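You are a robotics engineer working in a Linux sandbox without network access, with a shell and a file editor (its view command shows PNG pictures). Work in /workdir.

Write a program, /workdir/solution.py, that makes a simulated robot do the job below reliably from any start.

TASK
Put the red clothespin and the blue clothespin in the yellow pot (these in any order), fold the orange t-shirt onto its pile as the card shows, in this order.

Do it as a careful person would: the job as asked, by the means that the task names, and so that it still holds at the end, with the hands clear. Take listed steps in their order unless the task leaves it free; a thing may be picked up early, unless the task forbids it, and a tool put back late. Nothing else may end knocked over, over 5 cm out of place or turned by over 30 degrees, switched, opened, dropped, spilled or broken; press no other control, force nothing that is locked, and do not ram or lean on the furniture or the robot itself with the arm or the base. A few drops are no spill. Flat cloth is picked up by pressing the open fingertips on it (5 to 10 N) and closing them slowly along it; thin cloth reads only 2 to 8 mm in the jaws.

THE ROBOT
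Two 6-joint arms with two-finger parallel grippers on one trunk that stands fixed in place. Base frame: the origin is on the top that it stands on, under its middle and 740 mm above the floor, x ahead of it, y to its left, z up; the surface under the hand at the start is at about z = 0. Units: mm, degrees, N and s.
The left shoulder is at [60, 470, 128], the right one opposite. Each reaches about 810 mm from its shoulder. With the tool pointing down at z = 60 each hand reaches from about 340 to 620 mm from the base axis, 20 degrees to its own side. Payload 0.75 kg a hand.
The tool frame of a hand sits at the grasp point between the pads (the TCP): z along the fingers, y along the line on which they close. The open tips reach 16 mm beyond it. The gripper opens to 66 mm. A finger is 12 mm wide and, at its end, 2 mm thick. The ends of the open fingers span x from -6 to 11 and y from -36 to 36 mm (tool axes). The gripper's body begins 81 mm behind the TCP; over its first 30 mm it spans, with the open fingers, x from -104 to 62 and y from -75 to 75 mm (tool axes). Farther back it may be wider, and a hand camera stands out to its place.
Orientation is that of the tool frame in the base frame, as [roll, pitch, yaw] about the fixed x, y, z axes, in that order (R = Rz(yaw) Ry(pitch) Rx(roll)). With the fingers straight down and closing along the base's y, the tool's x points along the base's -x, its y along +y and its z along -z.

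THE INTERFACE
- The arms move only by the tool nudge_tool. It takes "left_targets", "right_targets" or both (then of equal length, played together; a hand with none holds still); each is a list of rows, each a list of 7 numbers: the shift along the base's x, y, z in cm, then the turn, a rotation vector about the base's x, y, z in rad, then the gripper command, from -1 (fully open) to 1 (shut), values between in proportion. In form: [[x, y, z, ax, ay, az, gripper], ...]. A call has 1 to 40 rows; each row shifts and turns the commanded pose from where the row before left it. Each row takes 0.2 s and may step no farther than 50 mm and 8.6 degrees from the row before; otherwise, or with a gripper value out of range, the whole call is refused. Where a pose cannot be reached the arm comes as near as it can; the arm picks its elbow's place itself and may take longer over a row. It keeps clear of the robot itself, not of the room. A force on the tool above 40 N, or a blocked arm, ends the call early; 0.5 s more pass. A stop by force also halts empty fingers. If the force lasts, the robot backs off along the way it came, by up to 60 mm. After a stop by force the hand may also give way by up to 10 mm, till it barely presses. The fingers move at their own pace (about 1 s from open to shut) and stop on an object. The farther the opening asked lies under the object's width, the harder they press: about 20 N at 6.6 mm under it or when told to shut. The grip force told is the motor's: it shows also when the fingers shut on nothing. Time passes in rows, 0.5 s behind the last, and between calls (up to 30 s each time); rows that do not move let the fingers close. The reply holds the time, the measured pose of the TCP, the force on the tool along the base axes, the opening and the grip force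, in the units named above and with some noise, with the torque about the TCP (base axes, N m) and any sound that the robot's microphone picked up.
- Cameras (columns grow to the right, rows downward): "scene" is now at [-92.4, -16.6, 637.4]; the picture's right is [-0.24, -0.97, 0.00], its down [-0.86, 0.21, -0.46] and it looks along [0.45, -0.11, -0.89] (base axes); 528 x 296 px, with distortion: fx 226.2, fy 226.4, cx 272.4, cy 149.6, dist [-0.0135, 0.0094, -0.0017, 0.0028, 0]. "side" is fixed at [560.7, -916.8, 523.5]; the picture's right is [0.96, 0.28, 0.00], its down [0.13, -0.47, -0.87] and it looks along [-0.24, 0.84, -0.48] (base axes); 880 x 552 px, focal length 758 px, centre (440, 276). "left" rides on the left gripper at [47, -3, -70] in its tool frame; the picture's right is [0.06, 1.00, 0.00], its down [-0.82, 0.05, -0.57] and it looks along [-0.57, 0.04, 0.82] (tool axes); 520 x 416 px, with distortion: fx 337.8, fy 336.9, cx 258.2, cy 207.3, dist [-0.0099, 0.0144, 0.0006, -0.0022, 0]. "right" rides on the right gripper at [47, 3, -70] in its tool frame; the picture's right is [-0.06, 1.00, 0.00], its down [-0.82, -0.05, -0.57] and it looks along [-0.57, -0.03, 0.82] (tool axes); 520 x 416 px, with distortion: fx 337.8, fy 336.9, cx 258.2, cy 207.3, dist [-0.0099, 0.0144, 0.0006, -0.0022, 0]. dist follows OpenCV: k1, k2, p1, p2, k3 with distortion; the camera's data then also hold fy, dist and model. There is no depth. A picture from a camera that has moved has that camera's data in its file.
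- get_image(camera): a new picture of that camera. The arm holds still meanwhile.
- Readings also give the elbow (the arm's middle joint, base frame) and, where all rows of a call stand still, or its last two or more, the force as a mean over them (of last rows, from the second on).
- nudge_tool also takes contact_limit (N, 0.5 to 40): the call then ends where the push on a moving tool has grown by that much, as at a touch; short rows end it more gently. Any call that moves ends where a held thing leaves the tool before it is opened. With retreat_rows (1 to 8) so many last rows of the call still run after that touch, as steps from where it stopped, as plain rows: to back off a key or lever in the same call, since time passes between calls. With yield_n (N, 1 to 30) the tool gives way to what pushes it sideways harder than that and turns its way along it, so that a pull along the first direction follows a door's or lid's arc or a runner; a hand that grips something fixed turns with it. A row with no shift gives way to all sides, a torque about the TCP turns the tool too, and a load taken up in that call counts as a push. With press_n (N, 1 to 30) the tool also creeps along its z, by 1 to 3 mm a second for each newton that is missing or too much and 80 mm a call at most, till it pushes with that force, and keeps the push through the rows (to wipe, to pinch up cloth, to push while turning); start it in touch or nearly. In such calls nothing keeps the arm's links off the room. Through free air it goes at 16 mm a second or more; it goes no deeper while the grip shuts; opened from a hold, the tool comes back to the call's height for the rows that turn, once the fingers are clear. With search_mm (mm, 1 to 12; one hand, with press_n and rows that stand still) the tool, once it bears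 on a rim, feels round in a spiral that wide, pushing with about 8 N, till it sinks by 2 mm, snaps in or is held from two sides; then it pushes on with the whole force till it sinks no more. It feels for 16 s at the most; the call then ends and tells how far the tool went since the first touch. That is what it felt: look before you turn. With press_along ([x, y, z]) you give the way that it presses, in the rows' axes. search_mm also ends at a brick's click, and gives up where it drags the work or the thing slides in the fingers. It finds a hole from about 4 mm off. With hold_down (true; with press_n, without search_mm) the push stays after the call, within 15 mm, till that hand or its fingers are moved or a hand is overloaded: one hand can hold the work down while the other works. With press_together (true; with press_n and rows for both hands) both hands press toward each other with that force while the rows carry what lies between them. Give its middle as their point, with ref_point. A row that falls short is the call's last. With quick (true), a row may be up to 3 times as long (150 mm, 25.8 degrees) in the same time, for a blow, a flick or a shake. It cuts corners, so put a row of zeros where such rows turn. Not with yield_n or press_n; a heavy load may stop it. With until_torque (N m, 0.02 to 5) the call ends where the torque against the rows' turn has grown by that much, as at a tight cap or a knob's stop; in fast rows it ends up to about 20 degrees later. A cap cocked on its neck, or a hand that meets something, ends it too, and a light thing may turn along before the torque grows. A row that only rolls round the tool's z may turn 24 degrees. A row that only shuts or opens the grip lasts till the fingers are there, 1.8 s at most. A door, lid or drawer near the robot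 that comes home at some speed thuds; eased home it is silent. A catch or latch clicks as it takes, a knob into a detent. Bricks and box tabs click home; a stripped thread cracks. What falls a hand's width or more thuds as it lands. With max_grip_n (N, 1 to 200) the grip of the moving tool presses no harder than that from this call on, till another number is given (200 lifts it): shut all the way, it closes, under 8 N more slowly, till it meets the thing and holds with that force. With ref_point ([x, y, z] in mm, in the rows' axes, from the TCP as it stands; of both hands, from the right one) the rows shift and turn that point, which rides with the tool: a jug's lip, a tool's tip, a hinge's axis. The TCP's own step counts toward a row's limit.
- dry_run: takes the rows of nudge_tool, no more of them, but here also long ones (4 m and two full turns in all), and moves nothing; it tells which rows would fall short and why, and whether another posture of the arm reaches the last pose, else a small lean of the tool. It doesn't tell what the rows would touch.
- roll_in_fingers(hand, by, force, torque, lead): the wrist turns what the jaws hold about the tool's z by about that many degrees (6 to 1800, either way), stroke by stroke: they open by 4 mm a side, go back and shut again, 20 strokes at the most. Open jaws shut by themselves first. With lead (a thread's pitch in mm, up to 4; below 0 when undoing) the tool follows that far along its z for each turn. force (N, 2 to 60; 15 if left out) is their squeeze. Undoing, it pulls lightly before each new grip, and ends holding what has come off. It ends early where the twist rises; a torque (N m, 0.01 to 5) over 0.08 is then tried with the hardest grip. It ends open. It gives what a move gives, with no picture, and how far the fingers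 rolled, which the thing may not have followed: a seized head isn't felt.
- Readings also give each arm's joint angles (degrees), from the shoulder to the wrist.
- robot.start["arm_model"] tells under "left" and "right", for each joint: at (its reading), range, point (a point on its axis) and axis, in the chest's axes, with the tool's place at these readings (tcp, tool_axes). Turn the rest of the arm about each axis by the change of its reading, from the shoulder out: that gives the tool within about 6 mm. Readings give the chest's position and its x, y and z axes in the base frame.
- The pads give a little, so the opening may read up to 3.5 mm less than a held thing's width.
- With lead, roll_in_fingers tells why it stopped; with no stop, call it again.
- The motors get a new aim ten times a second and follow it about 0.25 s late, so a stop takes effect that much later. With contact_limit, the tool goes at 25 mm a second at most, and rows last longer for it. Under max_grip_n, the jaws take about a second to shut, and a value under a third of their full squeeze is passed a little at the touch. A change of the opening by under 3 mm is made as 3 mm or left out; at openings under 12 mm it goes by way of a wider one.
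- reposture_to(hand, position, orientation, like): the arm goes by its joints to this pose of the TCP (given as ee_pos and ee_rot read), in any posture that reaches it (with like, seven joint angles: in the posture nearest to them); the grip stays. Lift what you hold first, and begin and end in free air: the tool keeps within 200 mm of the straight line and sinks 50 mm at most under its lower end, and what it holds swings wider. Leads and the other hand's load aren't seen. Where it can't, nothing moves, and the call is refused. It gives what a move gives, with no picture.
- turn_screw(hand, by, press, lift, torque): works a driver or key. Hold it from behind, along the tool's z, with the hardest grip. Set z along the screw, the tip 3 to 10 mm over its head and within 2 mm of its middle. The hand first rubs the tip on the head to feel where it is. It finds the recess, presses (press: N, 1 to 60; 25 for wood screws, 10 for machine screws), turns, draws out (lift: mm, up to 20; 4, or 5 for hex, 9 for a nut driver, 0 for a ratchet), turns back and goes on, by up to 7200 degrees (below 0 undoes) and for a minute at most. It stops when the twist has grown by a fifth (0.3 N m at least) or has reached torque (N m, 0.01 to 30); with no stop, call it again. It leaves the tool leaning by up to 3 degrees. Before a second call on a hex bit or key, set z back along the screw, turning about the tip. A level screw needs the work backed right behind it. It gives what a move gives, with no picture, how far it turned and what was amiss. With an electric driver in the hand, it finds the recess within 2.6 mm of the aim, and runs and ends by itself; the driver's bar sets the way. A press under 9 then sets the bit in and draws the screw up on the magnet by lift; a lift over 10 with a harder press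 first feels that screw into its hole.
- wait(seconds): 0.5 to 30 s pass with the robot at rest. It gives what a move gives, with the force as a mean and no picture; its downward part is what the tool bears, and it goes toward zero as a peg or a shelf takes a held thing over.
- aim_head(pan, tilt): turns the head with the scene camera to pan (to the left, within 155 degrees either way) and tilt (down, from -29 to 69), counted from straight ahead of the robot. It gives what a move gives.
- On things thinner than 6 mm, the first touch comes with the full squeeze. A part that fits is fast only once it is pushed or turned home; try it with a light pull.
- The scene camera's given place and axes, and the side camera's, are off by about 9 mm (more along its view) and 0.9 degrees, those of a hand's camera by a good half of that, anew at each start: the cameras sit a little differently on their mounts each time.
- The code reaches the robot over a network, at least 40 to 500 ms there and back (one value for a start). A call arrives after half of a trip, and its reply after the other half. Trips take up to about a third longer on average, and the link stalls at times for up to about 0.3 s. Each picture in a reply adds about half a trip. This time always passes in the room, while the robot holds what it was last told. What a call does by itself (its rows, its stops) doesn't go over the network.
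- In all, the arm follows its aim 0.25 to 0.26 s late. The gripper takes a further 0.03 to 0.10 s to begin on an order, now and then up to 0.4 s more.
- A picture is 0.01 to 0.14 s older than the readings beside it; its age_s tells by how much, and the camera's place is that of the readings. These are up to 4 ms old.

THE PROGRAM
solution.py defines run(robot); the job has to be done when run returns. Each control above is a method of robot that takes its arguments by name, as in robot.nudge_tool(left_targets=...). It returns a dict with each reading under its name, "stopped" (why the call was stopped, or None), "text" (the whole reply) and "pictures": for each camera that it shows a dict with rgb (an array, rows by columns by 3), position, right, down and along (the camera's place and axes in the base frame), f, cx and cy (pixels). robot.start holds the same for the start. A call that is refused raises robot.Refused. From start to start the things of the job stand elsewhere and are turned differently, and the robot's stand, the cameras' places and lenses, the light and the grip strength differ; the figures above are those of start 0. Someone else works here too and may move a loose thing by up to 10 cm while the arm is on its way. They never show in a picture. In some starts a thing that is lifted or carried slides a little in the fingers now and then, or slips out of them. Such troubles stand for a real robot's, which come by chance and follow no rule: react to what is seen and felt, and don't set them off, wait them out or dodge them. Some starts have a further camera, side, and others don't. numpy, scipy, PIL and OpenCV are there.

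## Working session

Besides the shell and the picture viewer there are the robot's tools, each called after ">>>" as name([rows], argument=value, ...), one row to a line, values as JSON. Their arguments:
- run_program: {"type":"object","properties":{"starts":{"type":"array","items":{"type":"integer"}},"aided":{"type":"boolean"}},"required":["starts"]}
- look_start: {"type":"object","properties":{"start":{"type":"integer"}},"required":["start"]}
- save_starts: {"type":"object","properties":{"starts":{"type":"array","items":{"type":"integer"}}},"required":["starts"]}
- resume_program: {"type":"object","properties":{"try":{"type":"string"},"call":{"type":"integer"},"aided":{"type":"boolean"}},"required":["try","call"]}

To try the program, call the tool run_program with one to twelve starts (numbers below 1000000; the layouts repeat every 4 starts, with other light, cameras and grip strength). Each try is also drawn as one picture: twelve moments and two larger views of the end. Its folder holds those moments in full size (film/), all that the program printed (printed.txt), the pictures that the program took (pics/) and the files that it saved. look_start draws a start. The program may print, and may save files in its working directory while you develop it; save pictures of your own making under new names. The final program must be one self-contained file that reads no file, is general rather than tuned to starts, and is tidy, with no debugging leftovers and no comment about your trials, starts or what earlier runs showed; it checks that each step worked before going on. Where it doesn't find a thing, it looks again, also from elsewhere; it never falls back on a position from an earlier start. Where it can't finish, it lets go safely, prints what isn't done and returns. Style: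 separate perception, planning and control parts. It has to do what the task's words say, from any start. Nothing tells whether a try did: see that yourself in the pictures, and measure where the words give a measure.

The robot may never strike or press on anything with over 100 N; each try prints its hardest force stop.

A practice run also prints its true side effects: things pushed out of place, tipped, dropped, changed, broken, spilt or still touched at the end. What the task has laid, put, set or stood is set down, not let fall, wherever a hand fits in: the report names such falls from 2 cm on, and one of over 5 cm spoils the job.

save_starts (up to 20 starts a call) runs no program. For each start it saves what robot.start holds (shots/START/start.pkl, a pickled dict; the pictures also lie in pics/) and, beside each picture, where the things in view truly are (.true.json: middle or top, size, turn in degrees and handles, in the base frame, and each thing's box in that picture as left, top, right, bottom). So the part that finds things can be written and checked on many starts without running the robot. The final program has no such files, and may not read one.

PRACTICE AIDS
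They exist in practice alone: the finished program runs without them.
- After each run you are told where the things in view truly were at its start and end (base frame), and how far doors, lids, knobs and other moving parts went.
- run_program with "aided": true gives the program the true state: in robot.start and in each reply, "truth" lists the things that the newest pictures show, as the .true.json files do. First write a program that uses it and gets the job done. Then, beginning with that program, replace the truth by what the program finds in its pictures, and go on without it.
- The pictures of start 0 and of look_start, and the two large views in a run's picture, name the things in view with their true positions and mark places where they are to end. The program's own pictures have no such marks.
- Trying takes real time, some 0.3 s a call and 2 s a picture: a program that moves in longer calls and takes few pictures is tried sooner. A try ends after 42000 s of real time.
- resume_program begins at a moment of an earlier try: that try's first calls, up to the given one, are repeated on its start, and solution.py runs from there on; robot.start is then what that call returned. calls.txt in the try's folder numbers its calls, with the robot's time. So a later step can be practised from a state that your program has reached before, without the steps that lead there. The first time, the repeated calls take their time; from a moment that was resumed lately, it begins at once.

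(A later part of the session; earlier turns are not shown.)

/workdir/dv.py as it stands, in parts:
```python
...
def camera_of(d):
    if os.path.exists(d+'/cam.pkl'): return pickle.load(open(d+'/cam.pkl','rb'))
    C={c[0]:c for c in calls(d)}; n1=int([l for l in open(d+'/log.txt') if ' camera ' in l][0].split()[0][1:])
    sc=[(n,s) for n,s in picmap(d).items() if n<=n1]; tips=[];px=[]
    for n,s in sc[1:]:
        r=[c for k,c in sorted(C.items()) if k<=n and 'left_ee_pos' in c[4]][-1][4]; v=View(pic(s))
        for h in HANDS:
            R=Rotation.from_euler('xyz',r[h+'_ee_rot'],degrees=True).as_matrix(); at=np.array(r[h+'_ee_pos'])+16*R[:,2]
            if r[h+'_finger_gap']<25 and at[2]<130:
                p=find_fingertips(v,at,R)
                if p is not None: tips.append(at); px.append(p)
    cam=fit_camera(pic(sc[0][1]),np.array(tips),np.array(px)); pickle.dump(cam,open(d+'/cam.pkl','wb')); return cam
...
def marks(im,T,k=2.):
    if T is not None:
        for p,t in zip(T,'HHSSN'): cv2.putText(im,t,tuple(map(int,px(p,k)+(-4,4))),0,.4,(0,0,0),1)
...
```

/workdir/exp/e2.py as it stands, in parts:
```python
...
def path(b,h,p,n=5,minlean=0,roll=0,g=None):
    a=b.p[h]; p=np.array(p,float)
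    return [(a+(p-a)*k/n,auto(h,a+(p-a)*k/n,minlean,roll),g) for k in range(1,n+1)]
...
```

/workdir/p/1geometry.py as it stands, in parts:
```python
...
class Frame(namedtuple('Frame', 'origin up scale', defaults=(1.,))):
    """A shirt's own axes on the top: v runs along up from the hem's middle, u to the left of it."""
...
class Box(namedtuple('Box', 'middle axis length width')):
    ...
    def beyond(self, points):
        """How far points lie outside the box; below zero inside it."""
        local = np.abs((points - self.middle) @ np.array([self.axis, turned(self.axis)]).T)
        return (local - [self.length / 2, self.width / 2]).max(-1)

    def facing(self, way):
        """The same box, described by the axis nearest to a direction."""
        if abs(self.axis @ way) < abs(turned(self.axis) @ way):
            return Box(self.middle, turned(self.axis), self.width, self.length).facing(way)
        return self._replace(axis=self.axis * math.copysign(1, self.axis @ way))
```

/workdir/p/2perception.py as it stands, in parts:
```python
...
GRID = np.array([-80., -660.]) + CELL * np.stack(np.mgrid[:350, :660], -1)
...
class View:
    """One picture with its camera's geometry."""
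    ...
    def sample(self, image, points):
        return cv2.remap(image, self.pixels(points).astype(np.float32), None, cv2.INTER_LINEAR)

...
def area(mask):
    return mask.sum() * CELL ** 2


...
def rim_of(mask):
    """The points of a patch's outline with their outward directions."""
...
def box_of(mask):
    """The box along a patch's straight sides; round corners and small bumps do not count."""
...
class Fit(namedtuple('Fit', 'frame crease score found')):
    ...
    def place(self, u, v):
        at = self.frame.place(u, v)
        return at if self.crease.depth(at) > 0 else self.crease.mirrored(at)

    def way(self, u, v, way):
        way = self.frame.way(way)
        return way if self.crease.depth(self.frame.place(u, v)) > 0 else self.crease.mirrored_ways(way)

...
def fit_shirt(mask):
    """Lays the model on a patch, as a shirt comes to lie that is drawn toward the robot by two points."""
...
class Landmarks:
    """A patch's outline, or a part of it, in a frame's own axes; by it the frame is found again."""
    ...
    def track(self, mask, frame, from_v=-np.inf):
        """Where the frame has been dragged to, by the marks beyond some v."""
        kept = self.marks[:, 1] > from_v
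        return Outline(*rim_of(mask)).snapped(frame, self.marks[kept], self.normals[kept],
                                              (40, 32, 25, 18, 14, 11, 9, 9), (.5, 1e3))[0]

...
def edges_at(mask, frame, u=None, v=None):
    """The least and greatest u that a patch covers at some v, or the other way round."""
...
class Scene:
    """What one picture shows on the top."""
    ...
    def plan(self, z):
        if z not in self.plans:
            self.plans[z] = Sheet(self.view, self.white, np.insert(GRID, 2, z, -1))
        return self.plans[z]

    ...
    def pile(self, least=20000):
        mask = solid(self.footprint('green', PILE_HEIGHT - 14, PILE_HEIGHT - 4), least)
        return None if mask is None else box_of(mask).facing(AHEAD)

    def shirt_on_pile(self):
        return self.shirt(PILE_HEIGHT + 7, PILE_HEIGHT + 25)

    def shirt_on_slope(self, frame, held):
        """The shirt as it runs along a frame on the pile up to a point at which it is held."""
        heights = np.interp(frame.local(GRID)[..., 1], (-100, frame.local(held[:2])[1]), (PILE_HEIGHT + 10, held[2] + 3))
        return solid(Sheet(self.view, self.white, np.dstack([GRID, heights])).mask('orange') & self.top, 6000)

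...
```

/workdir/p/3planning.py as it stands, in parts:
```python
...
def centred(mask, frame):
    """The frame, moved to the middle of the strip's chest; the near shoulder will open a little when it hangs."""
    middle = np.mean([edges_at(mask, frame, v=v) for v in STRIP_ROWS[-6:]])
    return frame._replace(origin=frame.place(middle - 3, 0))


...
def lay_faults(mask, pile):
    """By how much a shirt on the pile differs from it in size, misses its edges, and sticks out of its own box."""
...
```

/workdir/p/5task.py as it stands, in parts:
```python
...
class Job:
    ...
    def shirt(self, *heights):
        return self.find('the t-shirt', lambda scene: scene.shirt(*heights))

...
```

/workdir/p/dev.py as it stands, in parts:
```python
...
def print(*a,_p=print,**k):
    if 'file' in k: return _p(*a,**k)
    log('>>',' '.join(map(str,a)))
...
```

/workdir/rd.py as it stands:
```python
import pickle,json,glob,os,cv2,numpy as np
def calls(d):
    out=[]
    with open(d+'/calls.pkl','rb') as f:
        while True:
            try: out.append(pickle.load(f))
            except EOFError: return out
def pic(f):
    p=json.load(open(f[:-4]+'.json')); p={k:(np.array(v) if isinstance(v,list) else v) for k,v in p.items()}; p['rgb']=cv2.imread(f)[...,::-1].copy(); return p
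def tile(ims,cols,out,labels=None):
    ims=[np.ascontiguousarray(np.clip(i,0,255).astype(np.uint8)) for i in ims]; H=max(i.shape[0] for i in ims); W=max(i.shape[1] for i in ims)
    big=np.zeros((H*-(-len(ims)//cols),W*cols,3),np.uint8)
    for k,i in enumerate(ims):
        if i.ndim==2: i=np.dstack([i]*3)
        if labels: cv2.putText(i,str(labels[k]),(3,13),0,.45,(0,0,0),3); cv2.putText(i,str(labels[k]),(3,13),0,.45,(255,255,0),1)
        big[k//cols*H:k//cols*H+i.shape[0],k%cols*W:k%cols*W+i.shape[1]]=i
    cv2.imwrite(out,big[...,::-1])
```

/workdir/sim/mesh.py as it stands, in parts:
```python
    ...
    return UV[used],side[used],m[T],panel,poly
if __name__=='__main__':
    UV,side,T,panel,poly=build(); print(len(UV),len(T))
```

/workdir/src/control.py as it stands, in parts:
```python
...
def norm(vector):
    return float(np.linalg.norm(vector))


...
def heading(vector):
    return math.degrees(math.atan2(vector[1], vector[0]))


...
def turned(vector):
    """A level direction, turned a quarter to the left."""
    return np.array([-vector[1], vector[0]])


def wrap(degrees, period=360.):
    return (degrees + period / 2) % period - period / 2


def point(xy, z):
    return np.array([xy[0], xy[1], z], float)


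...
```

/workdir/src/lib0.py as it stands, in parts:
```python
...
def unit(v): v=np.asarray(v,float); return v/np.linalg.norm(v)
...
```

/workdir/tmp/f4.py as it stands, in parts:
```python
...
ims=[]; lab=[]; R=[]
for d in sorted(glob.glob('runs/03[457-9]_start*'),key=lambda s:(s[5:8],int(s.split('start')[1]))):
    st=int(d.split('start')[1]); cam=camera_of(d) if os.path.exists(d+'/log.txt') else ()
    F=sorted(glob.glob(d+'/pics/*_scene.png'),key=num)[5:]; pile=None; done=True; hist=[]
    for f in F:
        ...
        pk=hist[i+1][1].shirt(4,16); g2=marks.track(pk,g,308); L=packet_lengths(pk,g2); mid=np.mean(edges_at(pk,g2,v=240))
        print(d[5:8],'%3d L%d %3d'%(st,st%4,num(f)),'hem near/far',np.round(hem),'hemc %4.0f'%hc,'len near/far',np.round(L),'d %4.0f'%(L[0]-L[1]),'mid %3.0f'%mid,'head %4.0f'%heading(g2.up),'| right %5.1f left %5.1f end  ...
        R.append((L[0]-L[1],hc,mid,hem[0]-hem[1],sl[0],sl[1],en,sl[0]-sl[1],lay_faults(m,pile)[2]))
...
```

View /workdir/tmp/a.png

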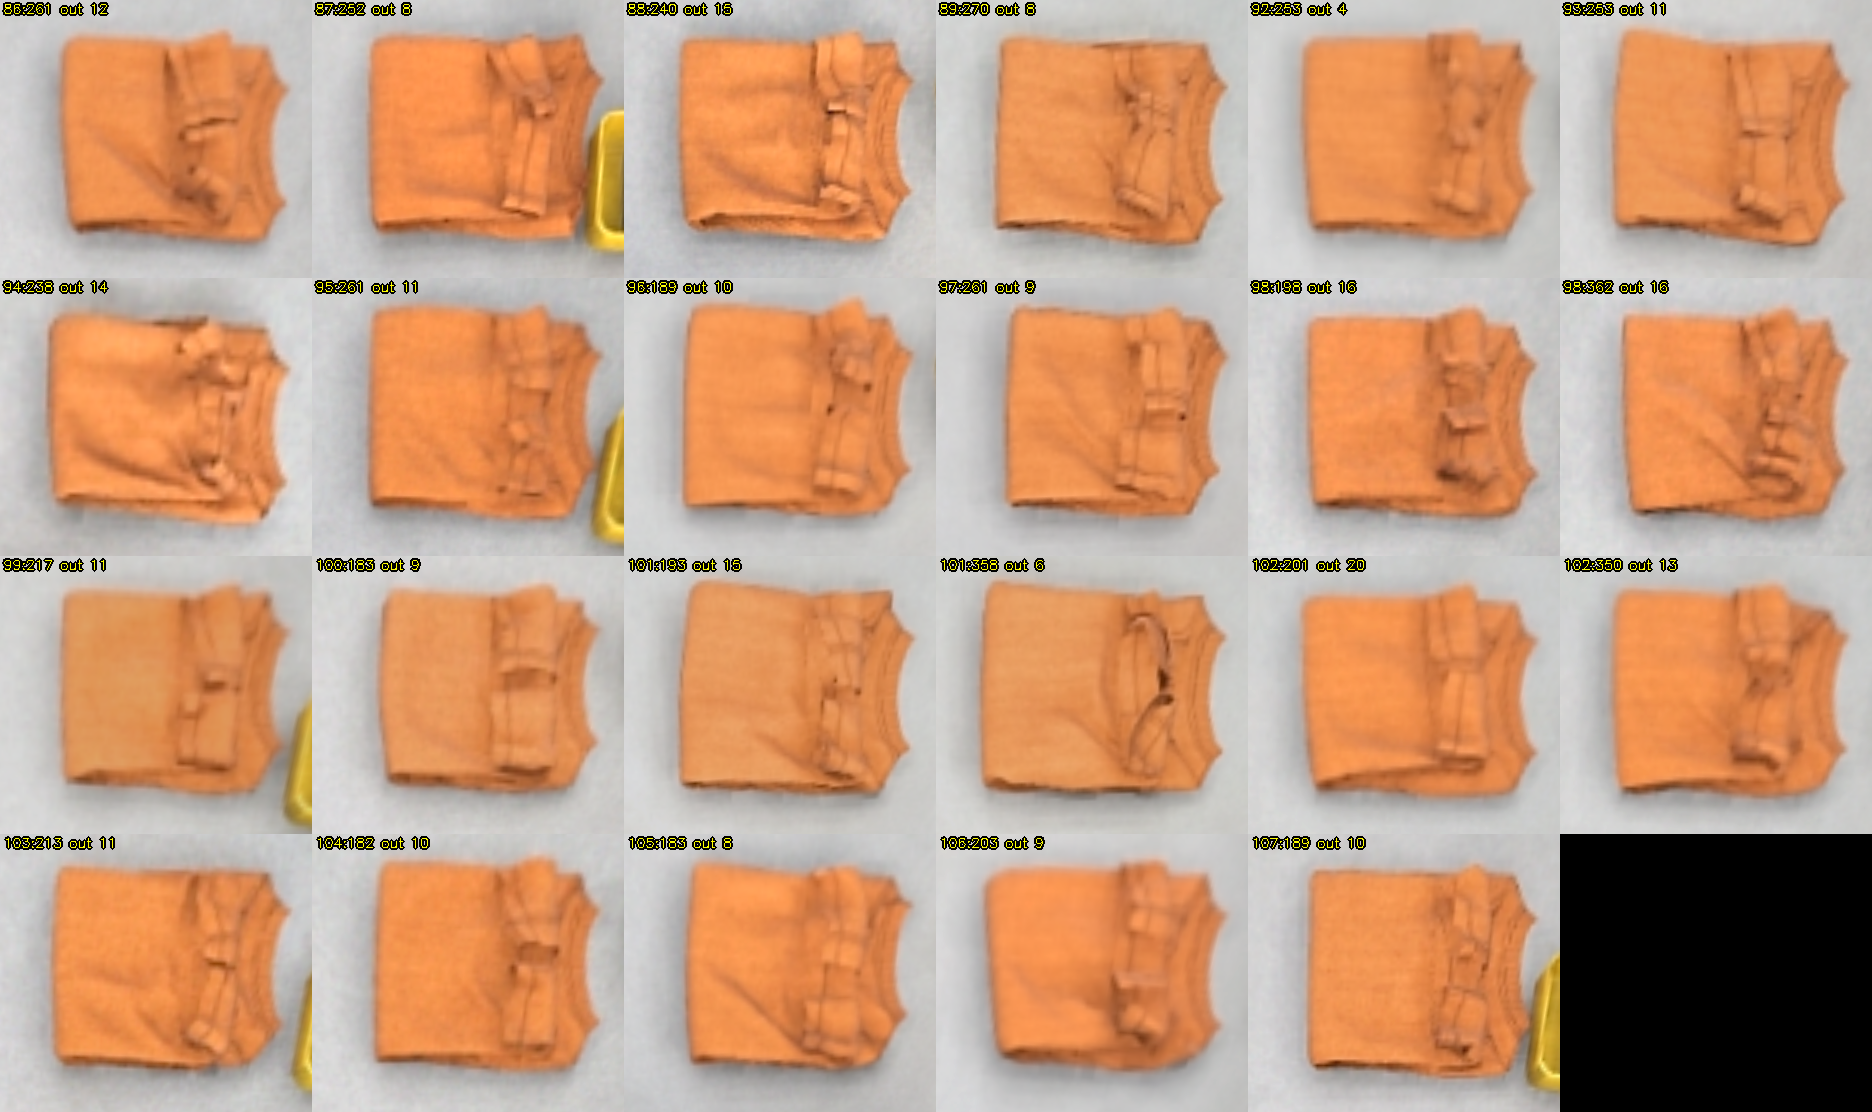

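```bash
cd /workdir; cat > tmp/f5.py <<'EOF'
from dv import *
import itertools
num=lambda f:int(os.path.basename(f).split('_')[0])
def slope(mask,fr,us,k): return np.degrees(np.polyfit(us,[edges_at(mask,fr,u=u)[k] for u in us],1)[0])
R=[];N=[]
for d in sorted(glob.glob('runs/03[457-9]_start*'),key=lambda s:(s[5:8],int(s.split('start')[1]))):
    st=int(d.split('start')[1]); cam=camera_of(d) if os.path.exists(d+'/log.txt') else ()
    F=sorted(glob.glob(d+'/pics/*_scene.png'),key=num)[5:]; pile=None; done=True; hist=[]
    for f in F:
        s=Scene(View(pic(f),*cam),480.); m=s.shirt_on_pile(); p=s.pile(); hist.append((f,s))
        if p is not None and p.middle[1]<260 and abs(p.length-210)<15: pile=p; done=False
        if m is None or pile is None or p is not None or done: continue
        b=box_of(m).facing(pile.axis); dark=s.plan(60).value<.35
        if not(area(m)>30000 and norm(b.middle-pile.middle)<40 and area(dark&(b.beyond(GRID)<60))<1500): continue
        done=True
        fr=Frame(pile.middle,pile.axis); rs=np.linspace(-75,75,11); E=np.array([edges_at(m,fr,v=v) for v in rs])
        sl=np.degrees(np.polyfit(rs,E,1)[0]); en=slope(m,fr,np.linspace(-55,55,9),1)
        for i in range(len(hist)-1,0,-1):
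            k=hist[i][1].shirt(2,12)
            if k is not None and np.ptp(GRID[k][:,1])>380 and np.ptp(GRID[k][:,0])<260: break
        near=hist[i-2][1].shirt(2,12); fit=fit_shirt(near); marks=Landmarks(near,fit.frame,lasting_part); g=centred(k,marks.track(k,fit.frame)); marks=Landmarks(k,g,lasting_part)
        flat=hist[i-3][1].shirt(4); ff=fit_shirt(flat).frame
        hflat=slope(flat,ff,np.linspace(-70,120,14),0); hnear=slope(near,fit.frame,np.linspace(-55,120,14),0); hs=slope(k,g,np.linspace(-55,48,12),0)
        vs=np.linspace(30,330,16); S=np.array([edges_at(k,g,v=v) for v in vs]); ss=np.degrees(np.polyfit(vs,S,1)[0]); w=S[:,1]-S[:,0]
        pk=hist[i+1][1].shirt(4,16); g2=marks.track(pk,g,308); fs=slope(pk,g2,np.linspace(-60,60,13),0); rot=wrap(heading(g2.up)-heading(g.up))
        row=dict(hflat=hflat,hnear=hnear,hstrip=hs,snear=ss[0],sfar=ss[1],saxis=ss.mean(),wchest=w[-3:].mean(),whem=w[:3].mean(),fold=fs,rot=rot,foldg=fs-rot,head=heading(g.up)+90,run=float(d[5:8]=='035'),right=sl[0],left=sl[1],end=en,taper=sl[0]-sl[1],rsq=sl[0]+en,lsq=sl[1]+en)
        R.append(list(row.values())); N=list(row); print(d[5:8],'%3d L%d'%(st,st%4),' '.join('%6.1f'%x for x in row.values()))
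print('          ',' '.join('%6s'%n for n in N)); R=np.array(R); print('mean      ',' '.join('%6.1f'%x for x in R.mean(0))); print('std       ',' '.join('%6.1f'%x for x in R.std(0)))
C=np.corrcoef(R.T)
for j in range(13,19): print('%-10s'%N[j],' '.join('%6.2f'%x for x in C[j]))
for tgt in ('taper','rsq','lsq'):
    y=R[:,N.index(tgt)]; best=[]
    for n in (1,2,3):
        for c in itertools.combinations(range(13),n):
            X=np.c_[R[:,c],np.ones(len(y))]; H=X@np.linalg.pinv(X); e=(y-H@y)/(1-np.diag(H)); best.append((n,np.sqrt(np.mean(e**2)),[N[i] for i in c],(np.linalg.pinv(X)@y).round(2)))
    for n in (1,2,3):
        for b in sorted([b for b in best if b[0]==n],key=lambda b:b[1])[:2]: print(tgt,'std %.1f loo %.2f'%(y.std(),b[1]),b[2],b[3])
EOF
./py tmp/f5.py
```

```text
034  86 L2  -22.4   -0.9   -2.5   -0.7    4.1    1.7  164.5  141.8   -2.7   -1.5   -1.2    4.0    0.0   13.9    1.7   -0.9   12.2   13.0    0.7
034  87 L3   -1.1   -0.7   -2.1   -2.4    3.7    0.7  169.0  139.8   -0.7   -2.4    1.7   -2.4    0.0    4.1   -4.0   -3.8    8.2    0.4   -7.8
034  88 L0  -10.7   -0.2   -2.6   -2.3    3.9    0.8  166.6  137.6   -1.7   -0.3   -1.4   -0.9    0.0    9.7   -3.3    1.8   13.0   11.6   -1.4
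034  89 L1   -2.5   -2.2   -3.7   -2.7    3.9    0.6  166.3  134.7    1.8   -2.4    4.2   -3.2    0.0    4.7   -5.3    5.7   10.0   10.3    0.4
034  92 L0  -13.0   -1.2   -2.2   -2.0    1.7   -0.1  164.6  146.8   -2.7   -0.8   -1.8    1.8    0.0    6.6   -1.6   -3.9    8.2    2.7   -5.5
034  93 L1   -4.8   -1.6    0.1   -3.3    1.6   -0.9  167.6  144.6    0.6   -2.9    3.5   -0.8    0.0    3.6   -0.6    2.3    4.1    5.8    1.7
034  94 L2    0.1    2.1   -4.6   -1.7    6.0    2.2  169.3  134.1   -1.8    0.4   -2.2    0.1    0.0   15.1    1.6   -0.8   13.5   14.2    0.8
034  95 L3  -13.6   -0.4   -1.2   -0.2    3.3    1.6  170.6  153.5    0.3   -0.8    1.0    2.3    0.0   13.2    1.3    1.9   11.9   15.1    3.2
035  96 L0   -0.6    0.5   -1.5   -0.9    3.0    1.1  168.9  151.7    0.7   -0.9    1.5   -0.1    1.0    6.5   -2.0    3.8    8.5   10.2    1.7
035  97 L1   -4.7    0.6    3.8   -2.3    1.8   -0.3  164.4  145.4    0.5   -2.9    3.5    0.8    1.0    3.2    0.7   -7.4    2.5   -4.2   -6.7
035  98 L2  -13.7   -1.3   -3.5   -0.0    4.2    2.1  168.8  149.2   -1.2   -2.8    1.7    3.1    1.0    6.6   -3.6    4.9   10.2   11.6    1.4
035  98 L2  -13.1   -0.8   -2.3   -0.7    3.4    1.3  167.3  147.3   -2.0   -0.6   -1.4    3.8    1.0    8.9   -6.7   10.7   15.6   19.6    4.0
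035  99 L3  -15.9   -0.0   -0.9    0.7    5.0    2.9  166.5  145.7   -0.2   -1.1    1.0    3.7    1.0    8.3   -2.4   -2.6   10.7    5.7   -5.0
035 100 L0  -12.4    0.2   -1.4   -0.8    3.4    1.3  165.9  145.7   -2.1   -0.3   -1.8    0.2    1.0    4.2   -0.8    1.6    5.0    5.8    0.8
035 101 L1   -0.3    1.0    0.5   -1.4    3.0    0.8  171.4  151.0    1.7   -2.1    3.8   -2.2    1.0    8.6    0.7    1.9    7.9   10.5    2.6
035 101 L1   -6.1    3.1   -0.6   -0.6    2.2    0.8  168.9  154.9    0.2   -3.0    3.2    1.4    1.0    3.8   -0.4   -4.8    4.2   -1.0   -5.2
035 102 L2  -15.8   -0.8   -2.7   -1.1    3.4    1.2  170.8  149.8   -3.1   -1.4   -1.7    2.7    1.0    9.5   -4.1    8.3   13.6   17.8    4.2
035 102 L2  -14.3   -1.3   -4.3   -0.2    3.0    1.4  168.5  154.0   -1.1   -1.5    0.4    3.6    1.0    5.8   -1.9    8.2    7.8   14.0    6.3
035 103 L3  -14.0   -2.1   -3.4   -1.4    3.2    0.9  170.7  149.3   -0.1    1.4   -1.5    0.3    1.0    5.9    0.4   -1.5    5.6    4.5   -1.1
035 104 L0  -13.2    0.1    0.0   -0.2    2.0    0.9  165.1  154.6    0.5   -0.5    1.0    0.0    1.0    6.9   -3.4    1.6   10.3    8.5   -1.7
035 105 L1  -13.5    1.2    3.7   -0.6    1.6    0.5  168.0  156.7   -0.1   -2.5    2.4   -0.8    1.0    6.3    3.4   -3.2    2.8    3.1    0.3
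035 106 L2   -6.2    0.5   -0.2    0.6    2.7    1.7  164.8  155.2   -4.4   -0.3   -4.1    4.6    1.0    4.2   -6.0    6.3   10.2   10.6    0.3
035 107 L3  -16.5   -0.8   -3.7   -0.5    4.4    1.9  176.7  152.7    1.2   -2.2    3.4    1.4    1.0    5.8   -1.4   -2.5    7.3    3.4   -3.9
            hflat  hnear hstrip  snear   sfar  saxis wchest   whem   fold    rot  foldg   head    run  right   left    end  taper    rsq    lsq
mean         -9.9   -0.2   -1.5   -1.1    3.2    1.1  168.0  147.7   -0.7   -1.4    0.7    1.0    0.7    7.2   -1.6    1.2    8.8    8.4   -0.4
std           6.2    1.3    2.2    1.0    1.1    0.8    2.8    6.4    1.6    1.2    2.3    2.2    0.5    3.2    2.6    4.6    3.5    6.0    3.6
right       -0.26   0.10  -0.34   0.18   0.57   0.50   0.11  -0.26  -0.25   0.41  -0.38   0.25  -0.38   1.00   0.28   0.13   0.71   0.65   0.36
left        -0.06   0.35   0.34  -0.08  -0.11  -0.12   0.16   0.10   0.27  -0.06   0.22  -0.17  -0.10   0.28   1.00  -0.61  -0.48  -0.32  -0.06
end         -0.08  -0.36  -0.40   0.20   0.13   0.21   0.02   0.08  -0.28   0.20  -0.30   0.28   0.15   0.13  -0.61   1.00   0.57   0.84   0.83
taper       -0.20  -0.17  -0.56   0.22   0.60   0.54  -0.02  -0.31  -0.43   0.43  -0.51   0.35  -0.27   0.71  -0.48   0.57   1.00   0.82   0.38
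rsq         -0.20  -0.22  -0.50   0.26   0.41   0.43   0.08  -0.08  -0.35   0.38  -0.43   0.35  -0.09   0.65  -0.32   0.84   0.82   1.00   0.83
lsq         -0.14  -0.20  -0.27   0.20   0.08   0.18   0.14   0.18  -0.16   0.21  -0.22   0.23   0.11   0.36  -0.06   0.83   0.38   0.83   1.00
taper std 3.5 loo 3.05 ['sfar'] [1.93 2.56]
taper std 3.5 loo 3.16 ['hstrip'] [-0.92  7.42]
taper std 3.5 loo 2.79 ['sfar', 'foldg'] [ 1.65 -0.59  3.88]
taper std 3.5 loo 2.81 ['sfar', 'fold'] [ 1.79 -0.81  2.45]
taper std 3.5 loo 2.76 ['saxis', 'foldg', 'run'] [ 2.3  -0.47 -2.8   8.47]
taper std 3.5 loo 2.80 ['hnear', 'sfar', 'fold'] [-0.39  1.78 -0.8   2.41]
rsq std 6.0 loo 5.62 ['hstrip'] [-1.37  6.29]
rsq std 6.0 loo 5.88 ['sfar'] [2.19 1.27]
rsq std 6.0 loo 5.51 ['hstrip', 'snear'] [-1.35  1.43  7.84]
rsq std 6.0 loo 5.51 ['hstrip', 'foldg'] [-1.08 -0.76  7.23]
rsq std 6.0 loo 5.63 ['hstrip', 'snear', 'foldg'] [-1.13  1.04 -0.62  8.18]
rsq std 6.0 loo 5.68 ['hstrip', 'snear', 'fold'] [-1.23  1.12 -0.75  7.18]
lsq std 3.6 loo 3.85 ['foldg'] [-0.34 -0.21]
lsq std 3.6 loo 3.87 ['rot'] [0.66 0.47]
lsq std 3.6 loo 3.82 ['hstrip', 'whem'] [ -0.65   0.18 -28.16]
lsq std 3.6 loo 3.90 ['hnear', 'foldg'] [-0.54 -0.33 -0.34]
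lsq std 3.6 loo 3.98 ['fold', 'rot', 'foldg'] [ 0.04  0.29 -0.25  0.16]
lsq std 3.6 loo 3.98 ['hstrip', 'whem', 'fold'] [ -0.61   0.18  -0.23 -28.03]
```

```bash
cd /workdir; cat > tmp/f6.py <<'EOF'
from dv import *
num=lambda f:int(os.path.basename(f).split('_')[0])
def lays(pat='runs/03[457-9]_start*'):
    for d in sorted(glob.glob(pat),key=lambda s:(s[5:8],int(s.split('start')[1]))):
        st=int(d.split('start')[1]); cam=camera_of(d) if os.path.exists(d+'/log.txt') else ()
        F=sorted(glob.glob(d+'/pics/*_scene.png'),key=num)[5:]; pile=None; done=True
        for f in F:
            s=Scene(View(pic(f),*cam),480.); m=s.shirt_on_pile(); p=s.pile()
            if p is not None and p.middle[1]<260 and abs(p.length-210)<15: pile=p; done=False
            if m is None or pile is None or p is not None or done: continue
            b=box_of(m).facing(pile.axis); dark=s.plan(60).value<.35
            if not(area(m)>30000 and norm(b.middle-pile.middle)<40 and area(dark&(b.beyond(GRID)<60))<1500): continue
            done=True; yield d,st,f,s,m,pile
def out(m,axis):
    P,N=rim_of(m); ws=[axis,turned(axis),-axis,-turned(axis)]
    return np.array([(P@w).max()-np.percentile(P[N@w>.9]@w,60) for w in ws])
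if __name__=='__main__':
    ims=[];lab=[];k=.9
    for d,st,f,s,m,pile in lays():
        fr=Frame(pile.middle,pile.axis); rs=np.linspace(-85,85,12); E=np.array([edges_at(m,fr,v=v) for v in rs]); c=np.polyfit(rs,E.mean(1),1)[0]; w=E[:,1]-E[:,0]
        A=out(m,pile.axis); B=out(m,unit(fr.way(c,1)))
        print(d[5:8],'%3d L%d %3d'%(st,st%4,num(f)),'now',np.round(lay_faults(m,pile)),'pile-aligned',A.round(),'centre line',B.round(),'turn %4.1f'%np.degrees(c),'widths %.0f..%.0f'%(w.min(),w.max()),'taper %.0f'%np.ptp(w))
        a,cc=np.mgrid[140:-140:-k,125:-125:-k]; Q=pile.middle+a[...,None]*pile.axis+cc[...,None]*turned(pile.axis)
        ims.append(np.ascontiguousarray(np.clip(s.view.sample(s.view.rgb,np.insert(Q,2,58,-1))/s.white*215,0,255).astype(np.uint8))); lab.append('%d:%d now %.0f cl %.0f tap %.0f'%(st,num(f),lay_faults(m,pile)[2],B.max(),np.ptp(w)))
    tile(ims,6,'tmp/a.png',lab)
EOF
./py tmp/f6.py
```

```text
034  86 L2 261 now [15. 19. 12.] pile-aligned [ 3.  2. 11. 16.] centre line [5. 4. 8. 8.] turn  7.5 widths 167..196 taper 29
034  87 L3 252 now [13. 12.  8.] pile-aligned [5. 2. 7. 4.] centre line [5. 2. 7. 4.] turn -0.1 widths 159..176 taper 17
034  88 L0 240 now [11.  8. 15.] pile-aligned [ 3.  6.  8. 12.] centre line [ 6.  4. 10.  8.] turn  3.3 widths 164..196 taper 32
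034  89 L1 270 now [6. 5. 8.] pile-aligned [10.  6. 11.  4.] centre line [ 9.  6. 11.  4.] turn -0.2 widths 161..185 taper 24
034  92 L0 253 now [ 9. 10.  4.] pile-aligned [8. 3. 7. 8.] centre line [4. 3. 5. 5.] turn  2.6 widths 157..177 taper 20
034  93 L1 253 now [13. 12. 11.] pile-aligned [ 4.  2. 11.  8.] centre line [ 5.  4. 12.  5.] turn  1.5 widths 160..174 taper 14
034  94 L2 238 now [19. 22. 14.] pile-aligned [ 3.  1. 14. 17.] centre line [5. 6. 9. 8.] turn  8.3 widths 166..199 taper 33
034  95 L3 261 now [ 9. 11. 11.] pile-aligned [ 4.  3. 10. 13.] centre line [4. 4. 7. 6.] turn  7.0 widths 161..190 taper 29
035  96 L0 189 now [ 3.  7. 10.] pile-aligned [ 5.  3. 11.  8.] centre line [ 6.  3. 12.  6.] turn  1.9 widths 167..188 taper 20
035  97 L1 261 now [17. 11.  9.] pile-aligned [12.  1.  6.  4.] centre line [10.  2.  5.  2.] turn  2.0 widths 159..165 taper 7
035  98 L2 198 now [13.  7. 16.] pile-aligned [ 7.  3. 11. 12.] centre line [ 9.  3. 12. 10.] turn  1.6 widths 174..199 taper 25
035  98 L2 362 now [23. 13. 16.] pile-aligned [10.  6. 11.  9.] centre line [12.  7. 10.  7.] turn  1.0 widths 168..208 taper 40
035  99 L3 217 now [ 9. 13. 11.] pile-aligned [ 5.  5. 12.  9.] centre line [3. 5. 8. 6.] turn  2.9 widths 150..174 taper 23
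035 100 L0 183 now [10. 10.  9.] pile-aligned [ 3.  6. 11.  6.] centre line [4. 6. 9. 4.] turn  1.4 widths 155..170 taper 15
035 101 L1 193 now [ 6. 13. 15.] pile-aligned [ 2.  3.  9. 17.] centre line [ 6.  3. 12.  8.] turn  4.6 widths 166..184 taper 18
035 101 L1 358 now [20. 12.  6.] pile-aligned [7. 2. 9. 6.] centre line [5. 3. 7. 4.] turn  1.8 widths 161..171 taper 10
035 102 L2 201 now [18.  9. 20.] pile-aligned [ 6.  3. 11. 14.] centre line [ 7.  3. 12. 11.] turn  2.2 widths 172..206 taper 33
035 102 L2 350 now [ 4.  8. 13.] pile-aligned [ 7.  4.  9. 10.] centre line [ 8.  5. 11.  7.] turn  1.8 widths 168..187 taper 19
035 103 L3 213 now [12. 10. 11.] pile-aligned [ 5.  3.  4. 12.] centre line [ 2.  3.  6. 10.] turn  3.0 widths 159..180 taper 21
035 104 L0 182 now [ 4.  5. 10.] pile-aligned [2. 4. 6. 8.] centre line [3. 4. 8. 6.] turn  1.7 widths 159..183 taper 25
035 105 L1 183 now [ 4. 12.  8.] pile-aligned [ 7.  2. 14. 10.] centre line [2. 2. 9. 3.] turn  4.8 widths 165..174 taper 9
035 106 L2 203 now [12. 10.  9.] pile-aligned [9. 4. 5. 7.] centre line [8. 4. 5. 8.] turn -0.7 widths 160..188 taper 28
035 107 L3 189 now [ 9. 10. 10.] pile-aligned [ 3.  2.  8. 12.] centre line [ 3.  5. 10.  8.] turn  2.0 widths 159..180 taper 21
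```

View /workdir/tmp/a.png

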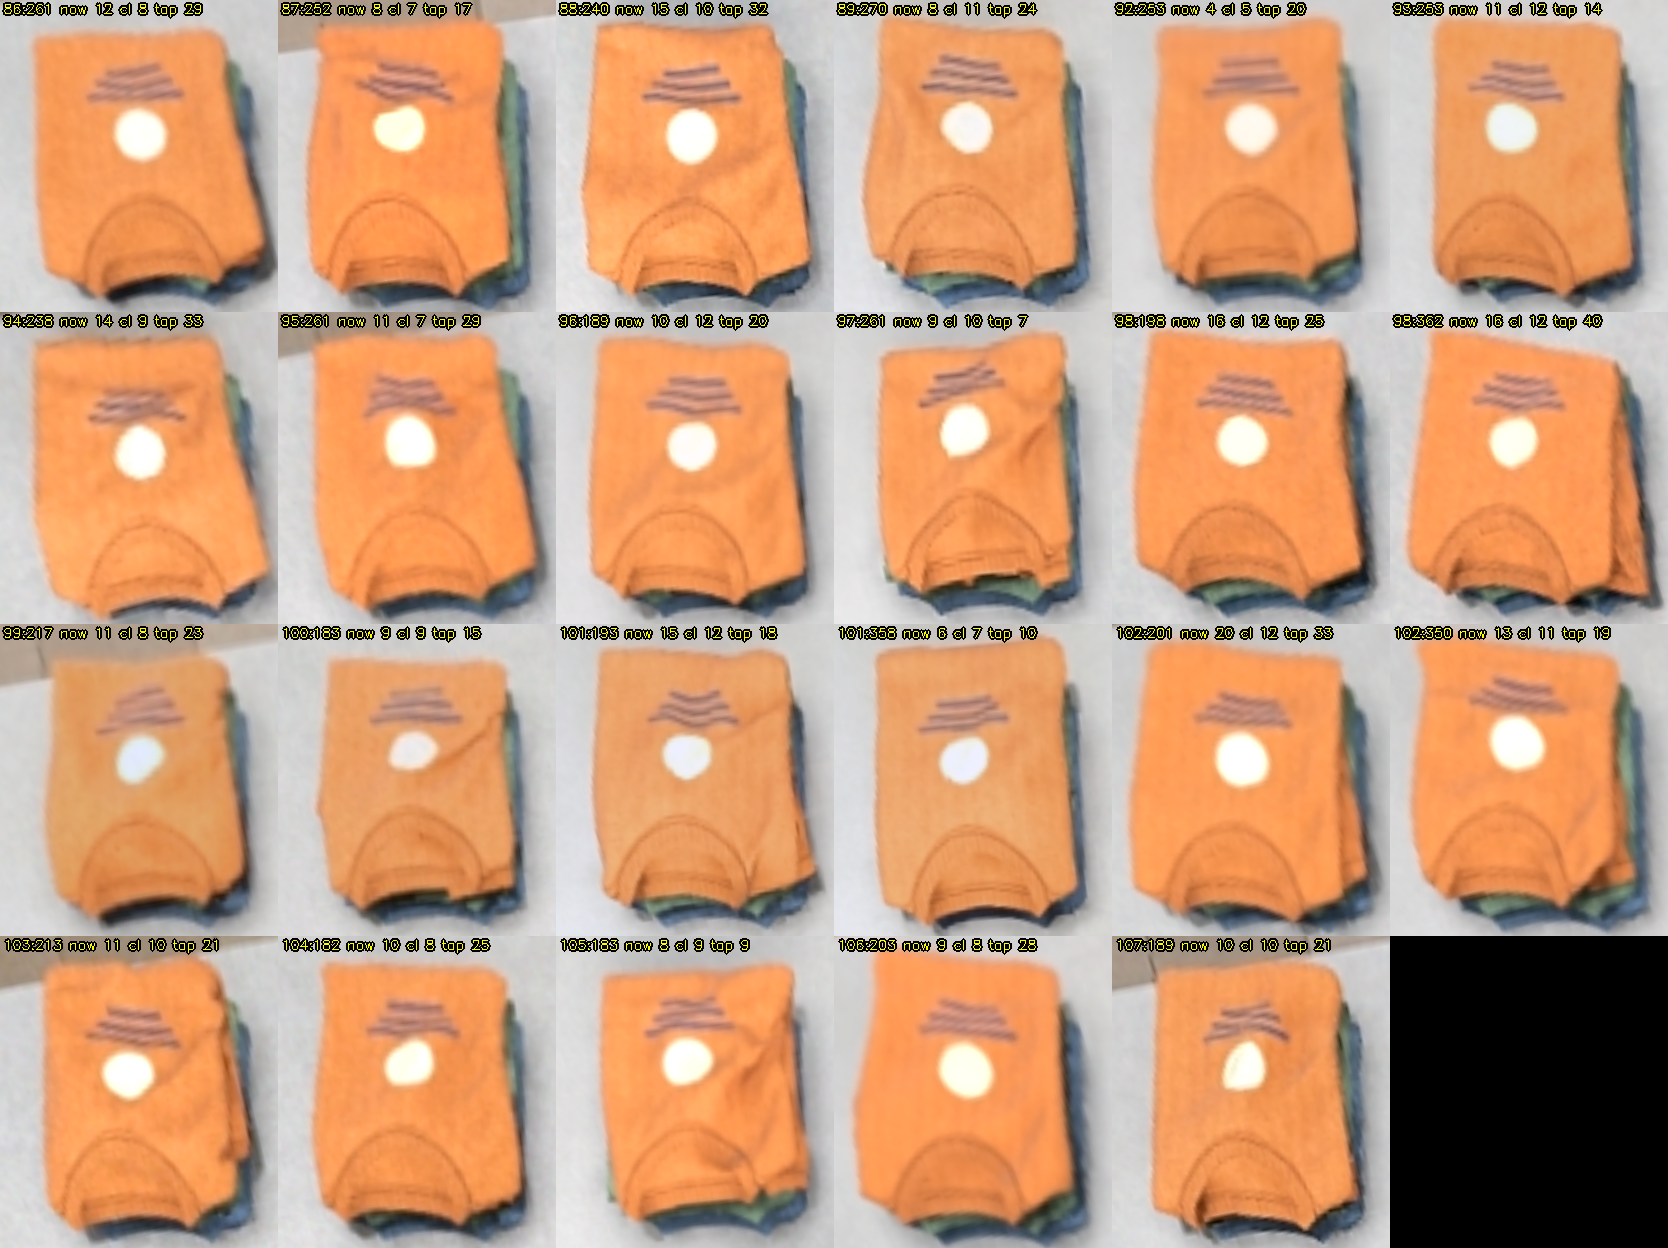

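```bash
cd /workdir; sed -n 178,192p runs/035_start100/calls.txt | cut -c1-420; diff old/p034/5task.py p/5task.py; diff old/p034/4control.py p/4control.py; diff old/p034/2perception.py p/2perception.py
```

```text
199c199,200
<         heaped = area(mask) < HEAP_AREA or area(mask & (self.pile.beyond(GRID) < 0)) > 3000
---
>         on_pile = area(mask & (self.pile.beyond(GRID) < 0)) > 3000
>         heaped = on_pile or area(mask) < HEAP_AREA and self.arms.misses % 2 == 0
247c248,249
<         mask = self.fold(side_fold(frame, arms.held(), NEAR))
---
>         error = collar_hand_error(frame, arms.held())
>         mask = self.fold(side_fold(frame, arms.held(), NEAR, error))
255c257
<         mask = self.fold(side_fold(frame, arms.held(), FAR))
---
>         mask = self.fold(side_fold(frame, arms.held(), FAR, error))
258a261,262
>         frame = centred(mask, frame)
>         marks = Landmarks(mask, frame, lasting_part)
295,296c299,301
<         """Draws the held shirt on, stop by stop, and corrects each hand by where its folded end is seen."""
<         arms, shifts = self.arms, {hand: np.zeros(3) for hand in HANDS}
---
>         """Draws the held shirt on, stop by stop, and corrects the hands by where it is seen to be."""
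>         arms, frame = self.arms, Frame(self.pile.middle, self.pile.axis)
>         shifts = dict.fromkeys(HANDS, np.zeros(3))
299,302c304,306
<             scene = self.shirt(arms.at(HEM_HAND)[2])[0]
<             for hand, pose in pair.items():
<                 at = arms.at(hand)
<                 shifts[hand] += drawing_miss(scene.shirt(at[2] + 3), self.pile, hand, pose.at, at)
---
>             between = (arms.at('left') + arms.at('right')) / 2
>             mask = self.find('the t-shirt', lambda scene: scene.shirt_on_slope(frame, between))[1]
>             shifts = {hand: shifts[hand] + miss for hand, miss in drawing_misses(mask, frame, pair, arms.held()).items()}
318,319c322,324
<         limits = LAY_LIMITS - LAY_MARGINS * (arms.time() < PATIENCE / 2)
<         if any(lay_faults(mask, self.pile) > limits) or scene.pile(5000):
---
>         faults = lay_faults(mask, self.pile)
>         print('on the pile: size off by {:.0f} mm, edges by {:.0f} mm, sticking out by {:.0f} mm'.format(*faults))
>         if any(faults > LAY_LIMITS - LAY_MARGINS * (arms.time() < PATIENCE / 2)) or scene.pile(5000):
340c345
<             except Trouble as trouble:
---
>             except (Trouble, ValueError, IndexError) as trouble:        # the last two: a picture that makes no sense
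173c173
<             self.pinch({hand: grasp})
---
>             self.pinch({hand: grasp._replace(height=grasp.height - 22)})
365a366,370
>     def shirt_on_slope(self, frame, held):
>         """The shirt as it runs along a frame on the pile up to a point at which it is held."""
>         heights = np.interp(frame.local(GRID)[..., 1], (-100, frame.local(held[:2])[1]), (PILE_HEIGHT + 10, held[2] + 3))
>         return solid(Sheet(self.view, self.white, np.dstack([GRID, heights])).mask('orange') & self.top, 6000)
> 
```

```bash
cd /workdir; wc -l runs/035_start100/calls.txt; tail -32 runs/035_start100/calls.txt | cut -c1-330; cat runs/035_start100/pics/180_scene.json 2>/dev/null | head -30; ls runs/035_start100/pics | tail -24 | tr '\n' ' '
```

```text
176 runs/035_start100/calls.txt
145 268.8 s get_image
146 272.7 s nudge_tool
147 273.6 s nudge_tool
148 275.4 s nudge_tool
149 278.1 s nudge_tool
150 284.9 s nudge_tool
151 286.7 s nudge_tool
152 286.9 s get_image
153 288.4 s nudge_tool
154 288.7 s get_image
155 290.3 s nudge_tool
156 290.6 s get_image
157 291.8 s nudge_tool
158 292.0 s get_image
159 294.1 s nudge_tool
160 297.0 s nudge_tool
161 297.2 s get_image
162 297.8 s get_image
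163 301.3 s nudge_tool
164 303.2 s nudge_tool
165 305.1 s nudge_tool
166 308.6 s nudge_tool
167 310.2 s nudge_tool
168 312.9 s nudge_tool
169 313.1 s get_image
170 316.2 s nudge_tool
171 318.1 s nudge_tool
172 320.1 s nudge_tool
173 323.4 s nudge_tool
174 324.9 s nudge_tool
175 326.8 s nudge_tool
176 327.1 s get_image
{"position": [-86.9, -0.1, 640.6], "right": [-0.0016, -1.0, 0.0], "down": [-0.8654, 0.0014, -0.5011], "along": [0.5011, -0.0008, -0.8654], "f": 231.9, "cx": 272.4, "cy": 149.6, "fy": 232.1, "dist": [-0.0135, 0.0094, -0.0017, 0.0028, 0], "model": "radial", "age_s": 0.029}156_scene.json 156_scene.png 157_scene.json 157_scene.png 165_scene.json 165_scene.png 166_scene.json 166_scene.png 174_scene.json 174_scene.png 176_scene.json 176_scene.png 178_scene.json 178_scene.png 180_scene.json 180_scene.png 183_scene.json 183_scene.png 184_scene.json 184_scene.png 191_scene.json 191_scene.png 198_scene.json 198_scene.png 
```

```bash
cd /workdir; cat > tmp/f7.py <<'EOF'
import sys; sys.path.insert(0,'/workdir/tmp')
from f6 import *
want=sys.argv[1:]; ims=[];lab=[];k=1.05
for d,st,f,s,m,pile in lays():
    if '%d:%d'%(st,num(f)) not in want: continue
    cam=camera_of(d) if os.path.exists(d+'/log.txt') else ()
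    F=[g for g in sorted(glob.glob(d+'/pics/*_scene.png'),key=num) if num(g)<=num(f)][-5:]; fr=Frame(pile.middle,pile.axis); txt=[]
    for g,(al,ab) in zip(F,((14,76),(72,40),(102,36),(102,26),(102,13))):
        sc=Scene(View(pic(g),*cam),480.); a,cc=np.mgrid[150:-190:-k,130:-130:-k]; Q=pile.middle+a[...,None]*pile.axis+cc[...,None]*turned(pile.axis)
        H=np.interp(a,(-100,al),(52,45+ab))
        ims.append(np.ascontiguousarray(np.clip(sc.view.sample(sc.view.rgb,np.dstack([Q,H]))/sc.white*215,0,255).astype(np.uint8))); lab.append('%d:%d'%(st,num(g)))
        mk=sc.shirt_on_slope(fr,point(fr.place(0,al),42+ab)); e=[edges_at(mk,fr,u=u)[1] for u in(48,-48)]; rows=np.linspace(-85,np.mean(e)-25,10)
        fb=np.polyval(np.polyfit(rows,[np.mean(edges_at(mk,fr,v=v)) for v in rows],1),(np.mean(e),-85)); txt.append('end L%.0f R%.0f front %.0f back %.0f'%(*e,*fb))
    print(st,' | '.join(txt))
tile(ims,10 if len(ims)>20 else 5,'tmp/a.png',lab)
EOF
./py tmp/f7.py 86:261 87:252 88:240 89:270 92:253 93:253 94:238 95:261 96:189 97:261 98:198 98:362 99:217 100:183 101:193 101:358 102:201 102:350 103:213 104:182 105:183 106:203 107:189;  ./py tmp/f7.py 100:183 105:183 98:362 101:193 >/dev/null
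```

```text
86 end L26 R15 front -4 back 6 | end L77 R69 front 2 back -3 | end L105 R100 front 5 back -12 | end L110 R106 front 8 back -13 | end L110 R113 front 12 back -12
87 end L36 R31 front -2 back 12 | end L78 R83 front 5 back 10 | end L110 R119 front 9 back 7 | end L114 R101 front 8 back 8 | end L120 R126 front 8 back 9
88 end L25 R24 front -2 back 3 | end L84 R81 front 4 back 0 | end L116 R113 front 6 back -2 | end L119 R114 front 6 back -2 | end L120 R118 front 9 back -1
89 end L34 R39 front -2 back 4 | end L79 R88 front 2 back -1 | end L111 R115 front 5 back 1 | end L115 R115 front 5 back 2 | end L123 R114 front 3 back 3
92 end L27 R29 front -4 back -1 | end L80 R79 front -1 back -4 | end L111 R113 front 3 back -6 | end L113 R111 front 2 back -5 | end L115 R122 front 4 back -4
93 end L34 R33 front -7 back 0 | end L82 R86 front -3 back -3 | end L116 R118 front -2 back -3 | end L116 R116 front -3 back -2 | end L123 R118 front 2 back -1
94 end L24 R27 front 1 back -3 | end L87 R71 front 6 back -3 | end L114 R108 front 11 back -14 | end L117 R113 front 14 back -14 | end L117 R119 front 16 back -12
95 end L28 R22 front 5 back -4 | end L85 R84 front 8 back -9 | end L114 R121 front 11 back -12 | end L119 R115 front 11 back -11 | end L123 R120 front 14 back -10
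96 end L31 R21 front 0 back 6 | end L83 R74 front 1 back -1 | end L113 R110 front 3 back -2 | end L118 R110 front 2 back -1 | end L117 R112 front 5 back -1
97 end L38 R42 front 3 back 6 | end L77 R82 front 4 back -1 | end L104 R110 front 4 back -4 | end L109 R105 front 1 back -2 | end L106 R121 front 3 back -2
98 end L18 R11 front -7 back -5 | end L85 R69 front 1 back -2 | end L118 R97 front 1 back 3 | end L122 R100 front 2 back 4 | end L122 R114 front 7 back 4
98 end L28 R14 front -9 back -12 | end L89 R62 front -2 back -6 | end L120 R86 front 1 back 3 | end L123 R90 front 2 back 3 | end L122 R103 front 6 back 4
99 end L30 R27 front 1 back -5 | end L90 R77 front 1 back -11 | end L113 R104 front 1 back -9 | end L123 R103 front 0 back -8 | end L108 R114 front 2 back -7
100 end L25 R23 front 1 back -7 | end L76 R66 front -1 back -9 | end L108 R93 front 2 back -2 | end L114 R95 front 2 back -2 | end L108 R105 front 3 back -1
101 end L32 R34 front 2 back -0 | end L79 R84 front 2 back -9 | end L112 R116 front 3 back -10 | end L118 R112 front 2 back -9 | end L116 R114 front 6 back -8
101 end L29 R36 front 0 back 4 | end L82 R92 front 2 back -4 | end L113 R122 front 2 back -4 | end L117 R122 front 1 back -4 | end L119 R128 front 3 back -2
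102 end L23 R12 front -8 back -9 | end L90 R67 front -1 back -3 | end L125 R96 front 2 back 4 | end L127 R99 front 4 back 5 | end L126 R112 front 10 back 5
102 end L22 R12 front -14 back -5 | end L86 R66 front 1 back 6 | end L123 R99 front 4 back 6 | end L125 R103 front 5 back 7 | end L129 R115 front 12 back 7
103 end L21 R30 front 10 back 1 | end L76 R91 front -1 back -10 | end L111 R119 front 0 back -8 | end L113 R119 front 2 back -7 | end L120 R124 front 5 back -6
104 end L23 R18 front 0 back 2 | end L79 R76 front 1 back -3 | end L113 R108 front 3 back -2 | end L119 R105 front 1 back -1 | end L115 R111 front 5 back -1
105 end L30 R36 front 5 back 3 | end L70 R82 front 3 back -13 | end L105 R111 front 2 back -13 | end L107 R109 front 1 back -12 | end L105 R113 front 3 back -12
106 end L24 R19 front -10 back -11 | end L86 R65 front -2 back 2 | end L120 R96 front 5 back 9 | end L122 R100 front 4 back 10 | end L127 R117 front 6 back 11
107 end L32 R31 front -2 back -1 | end L80 R83 front 5 back -6 | end L113 R115 front 2 back -3 | end L113 R105 front 3 back -3 | end L114 R117 front 5 back -0
```

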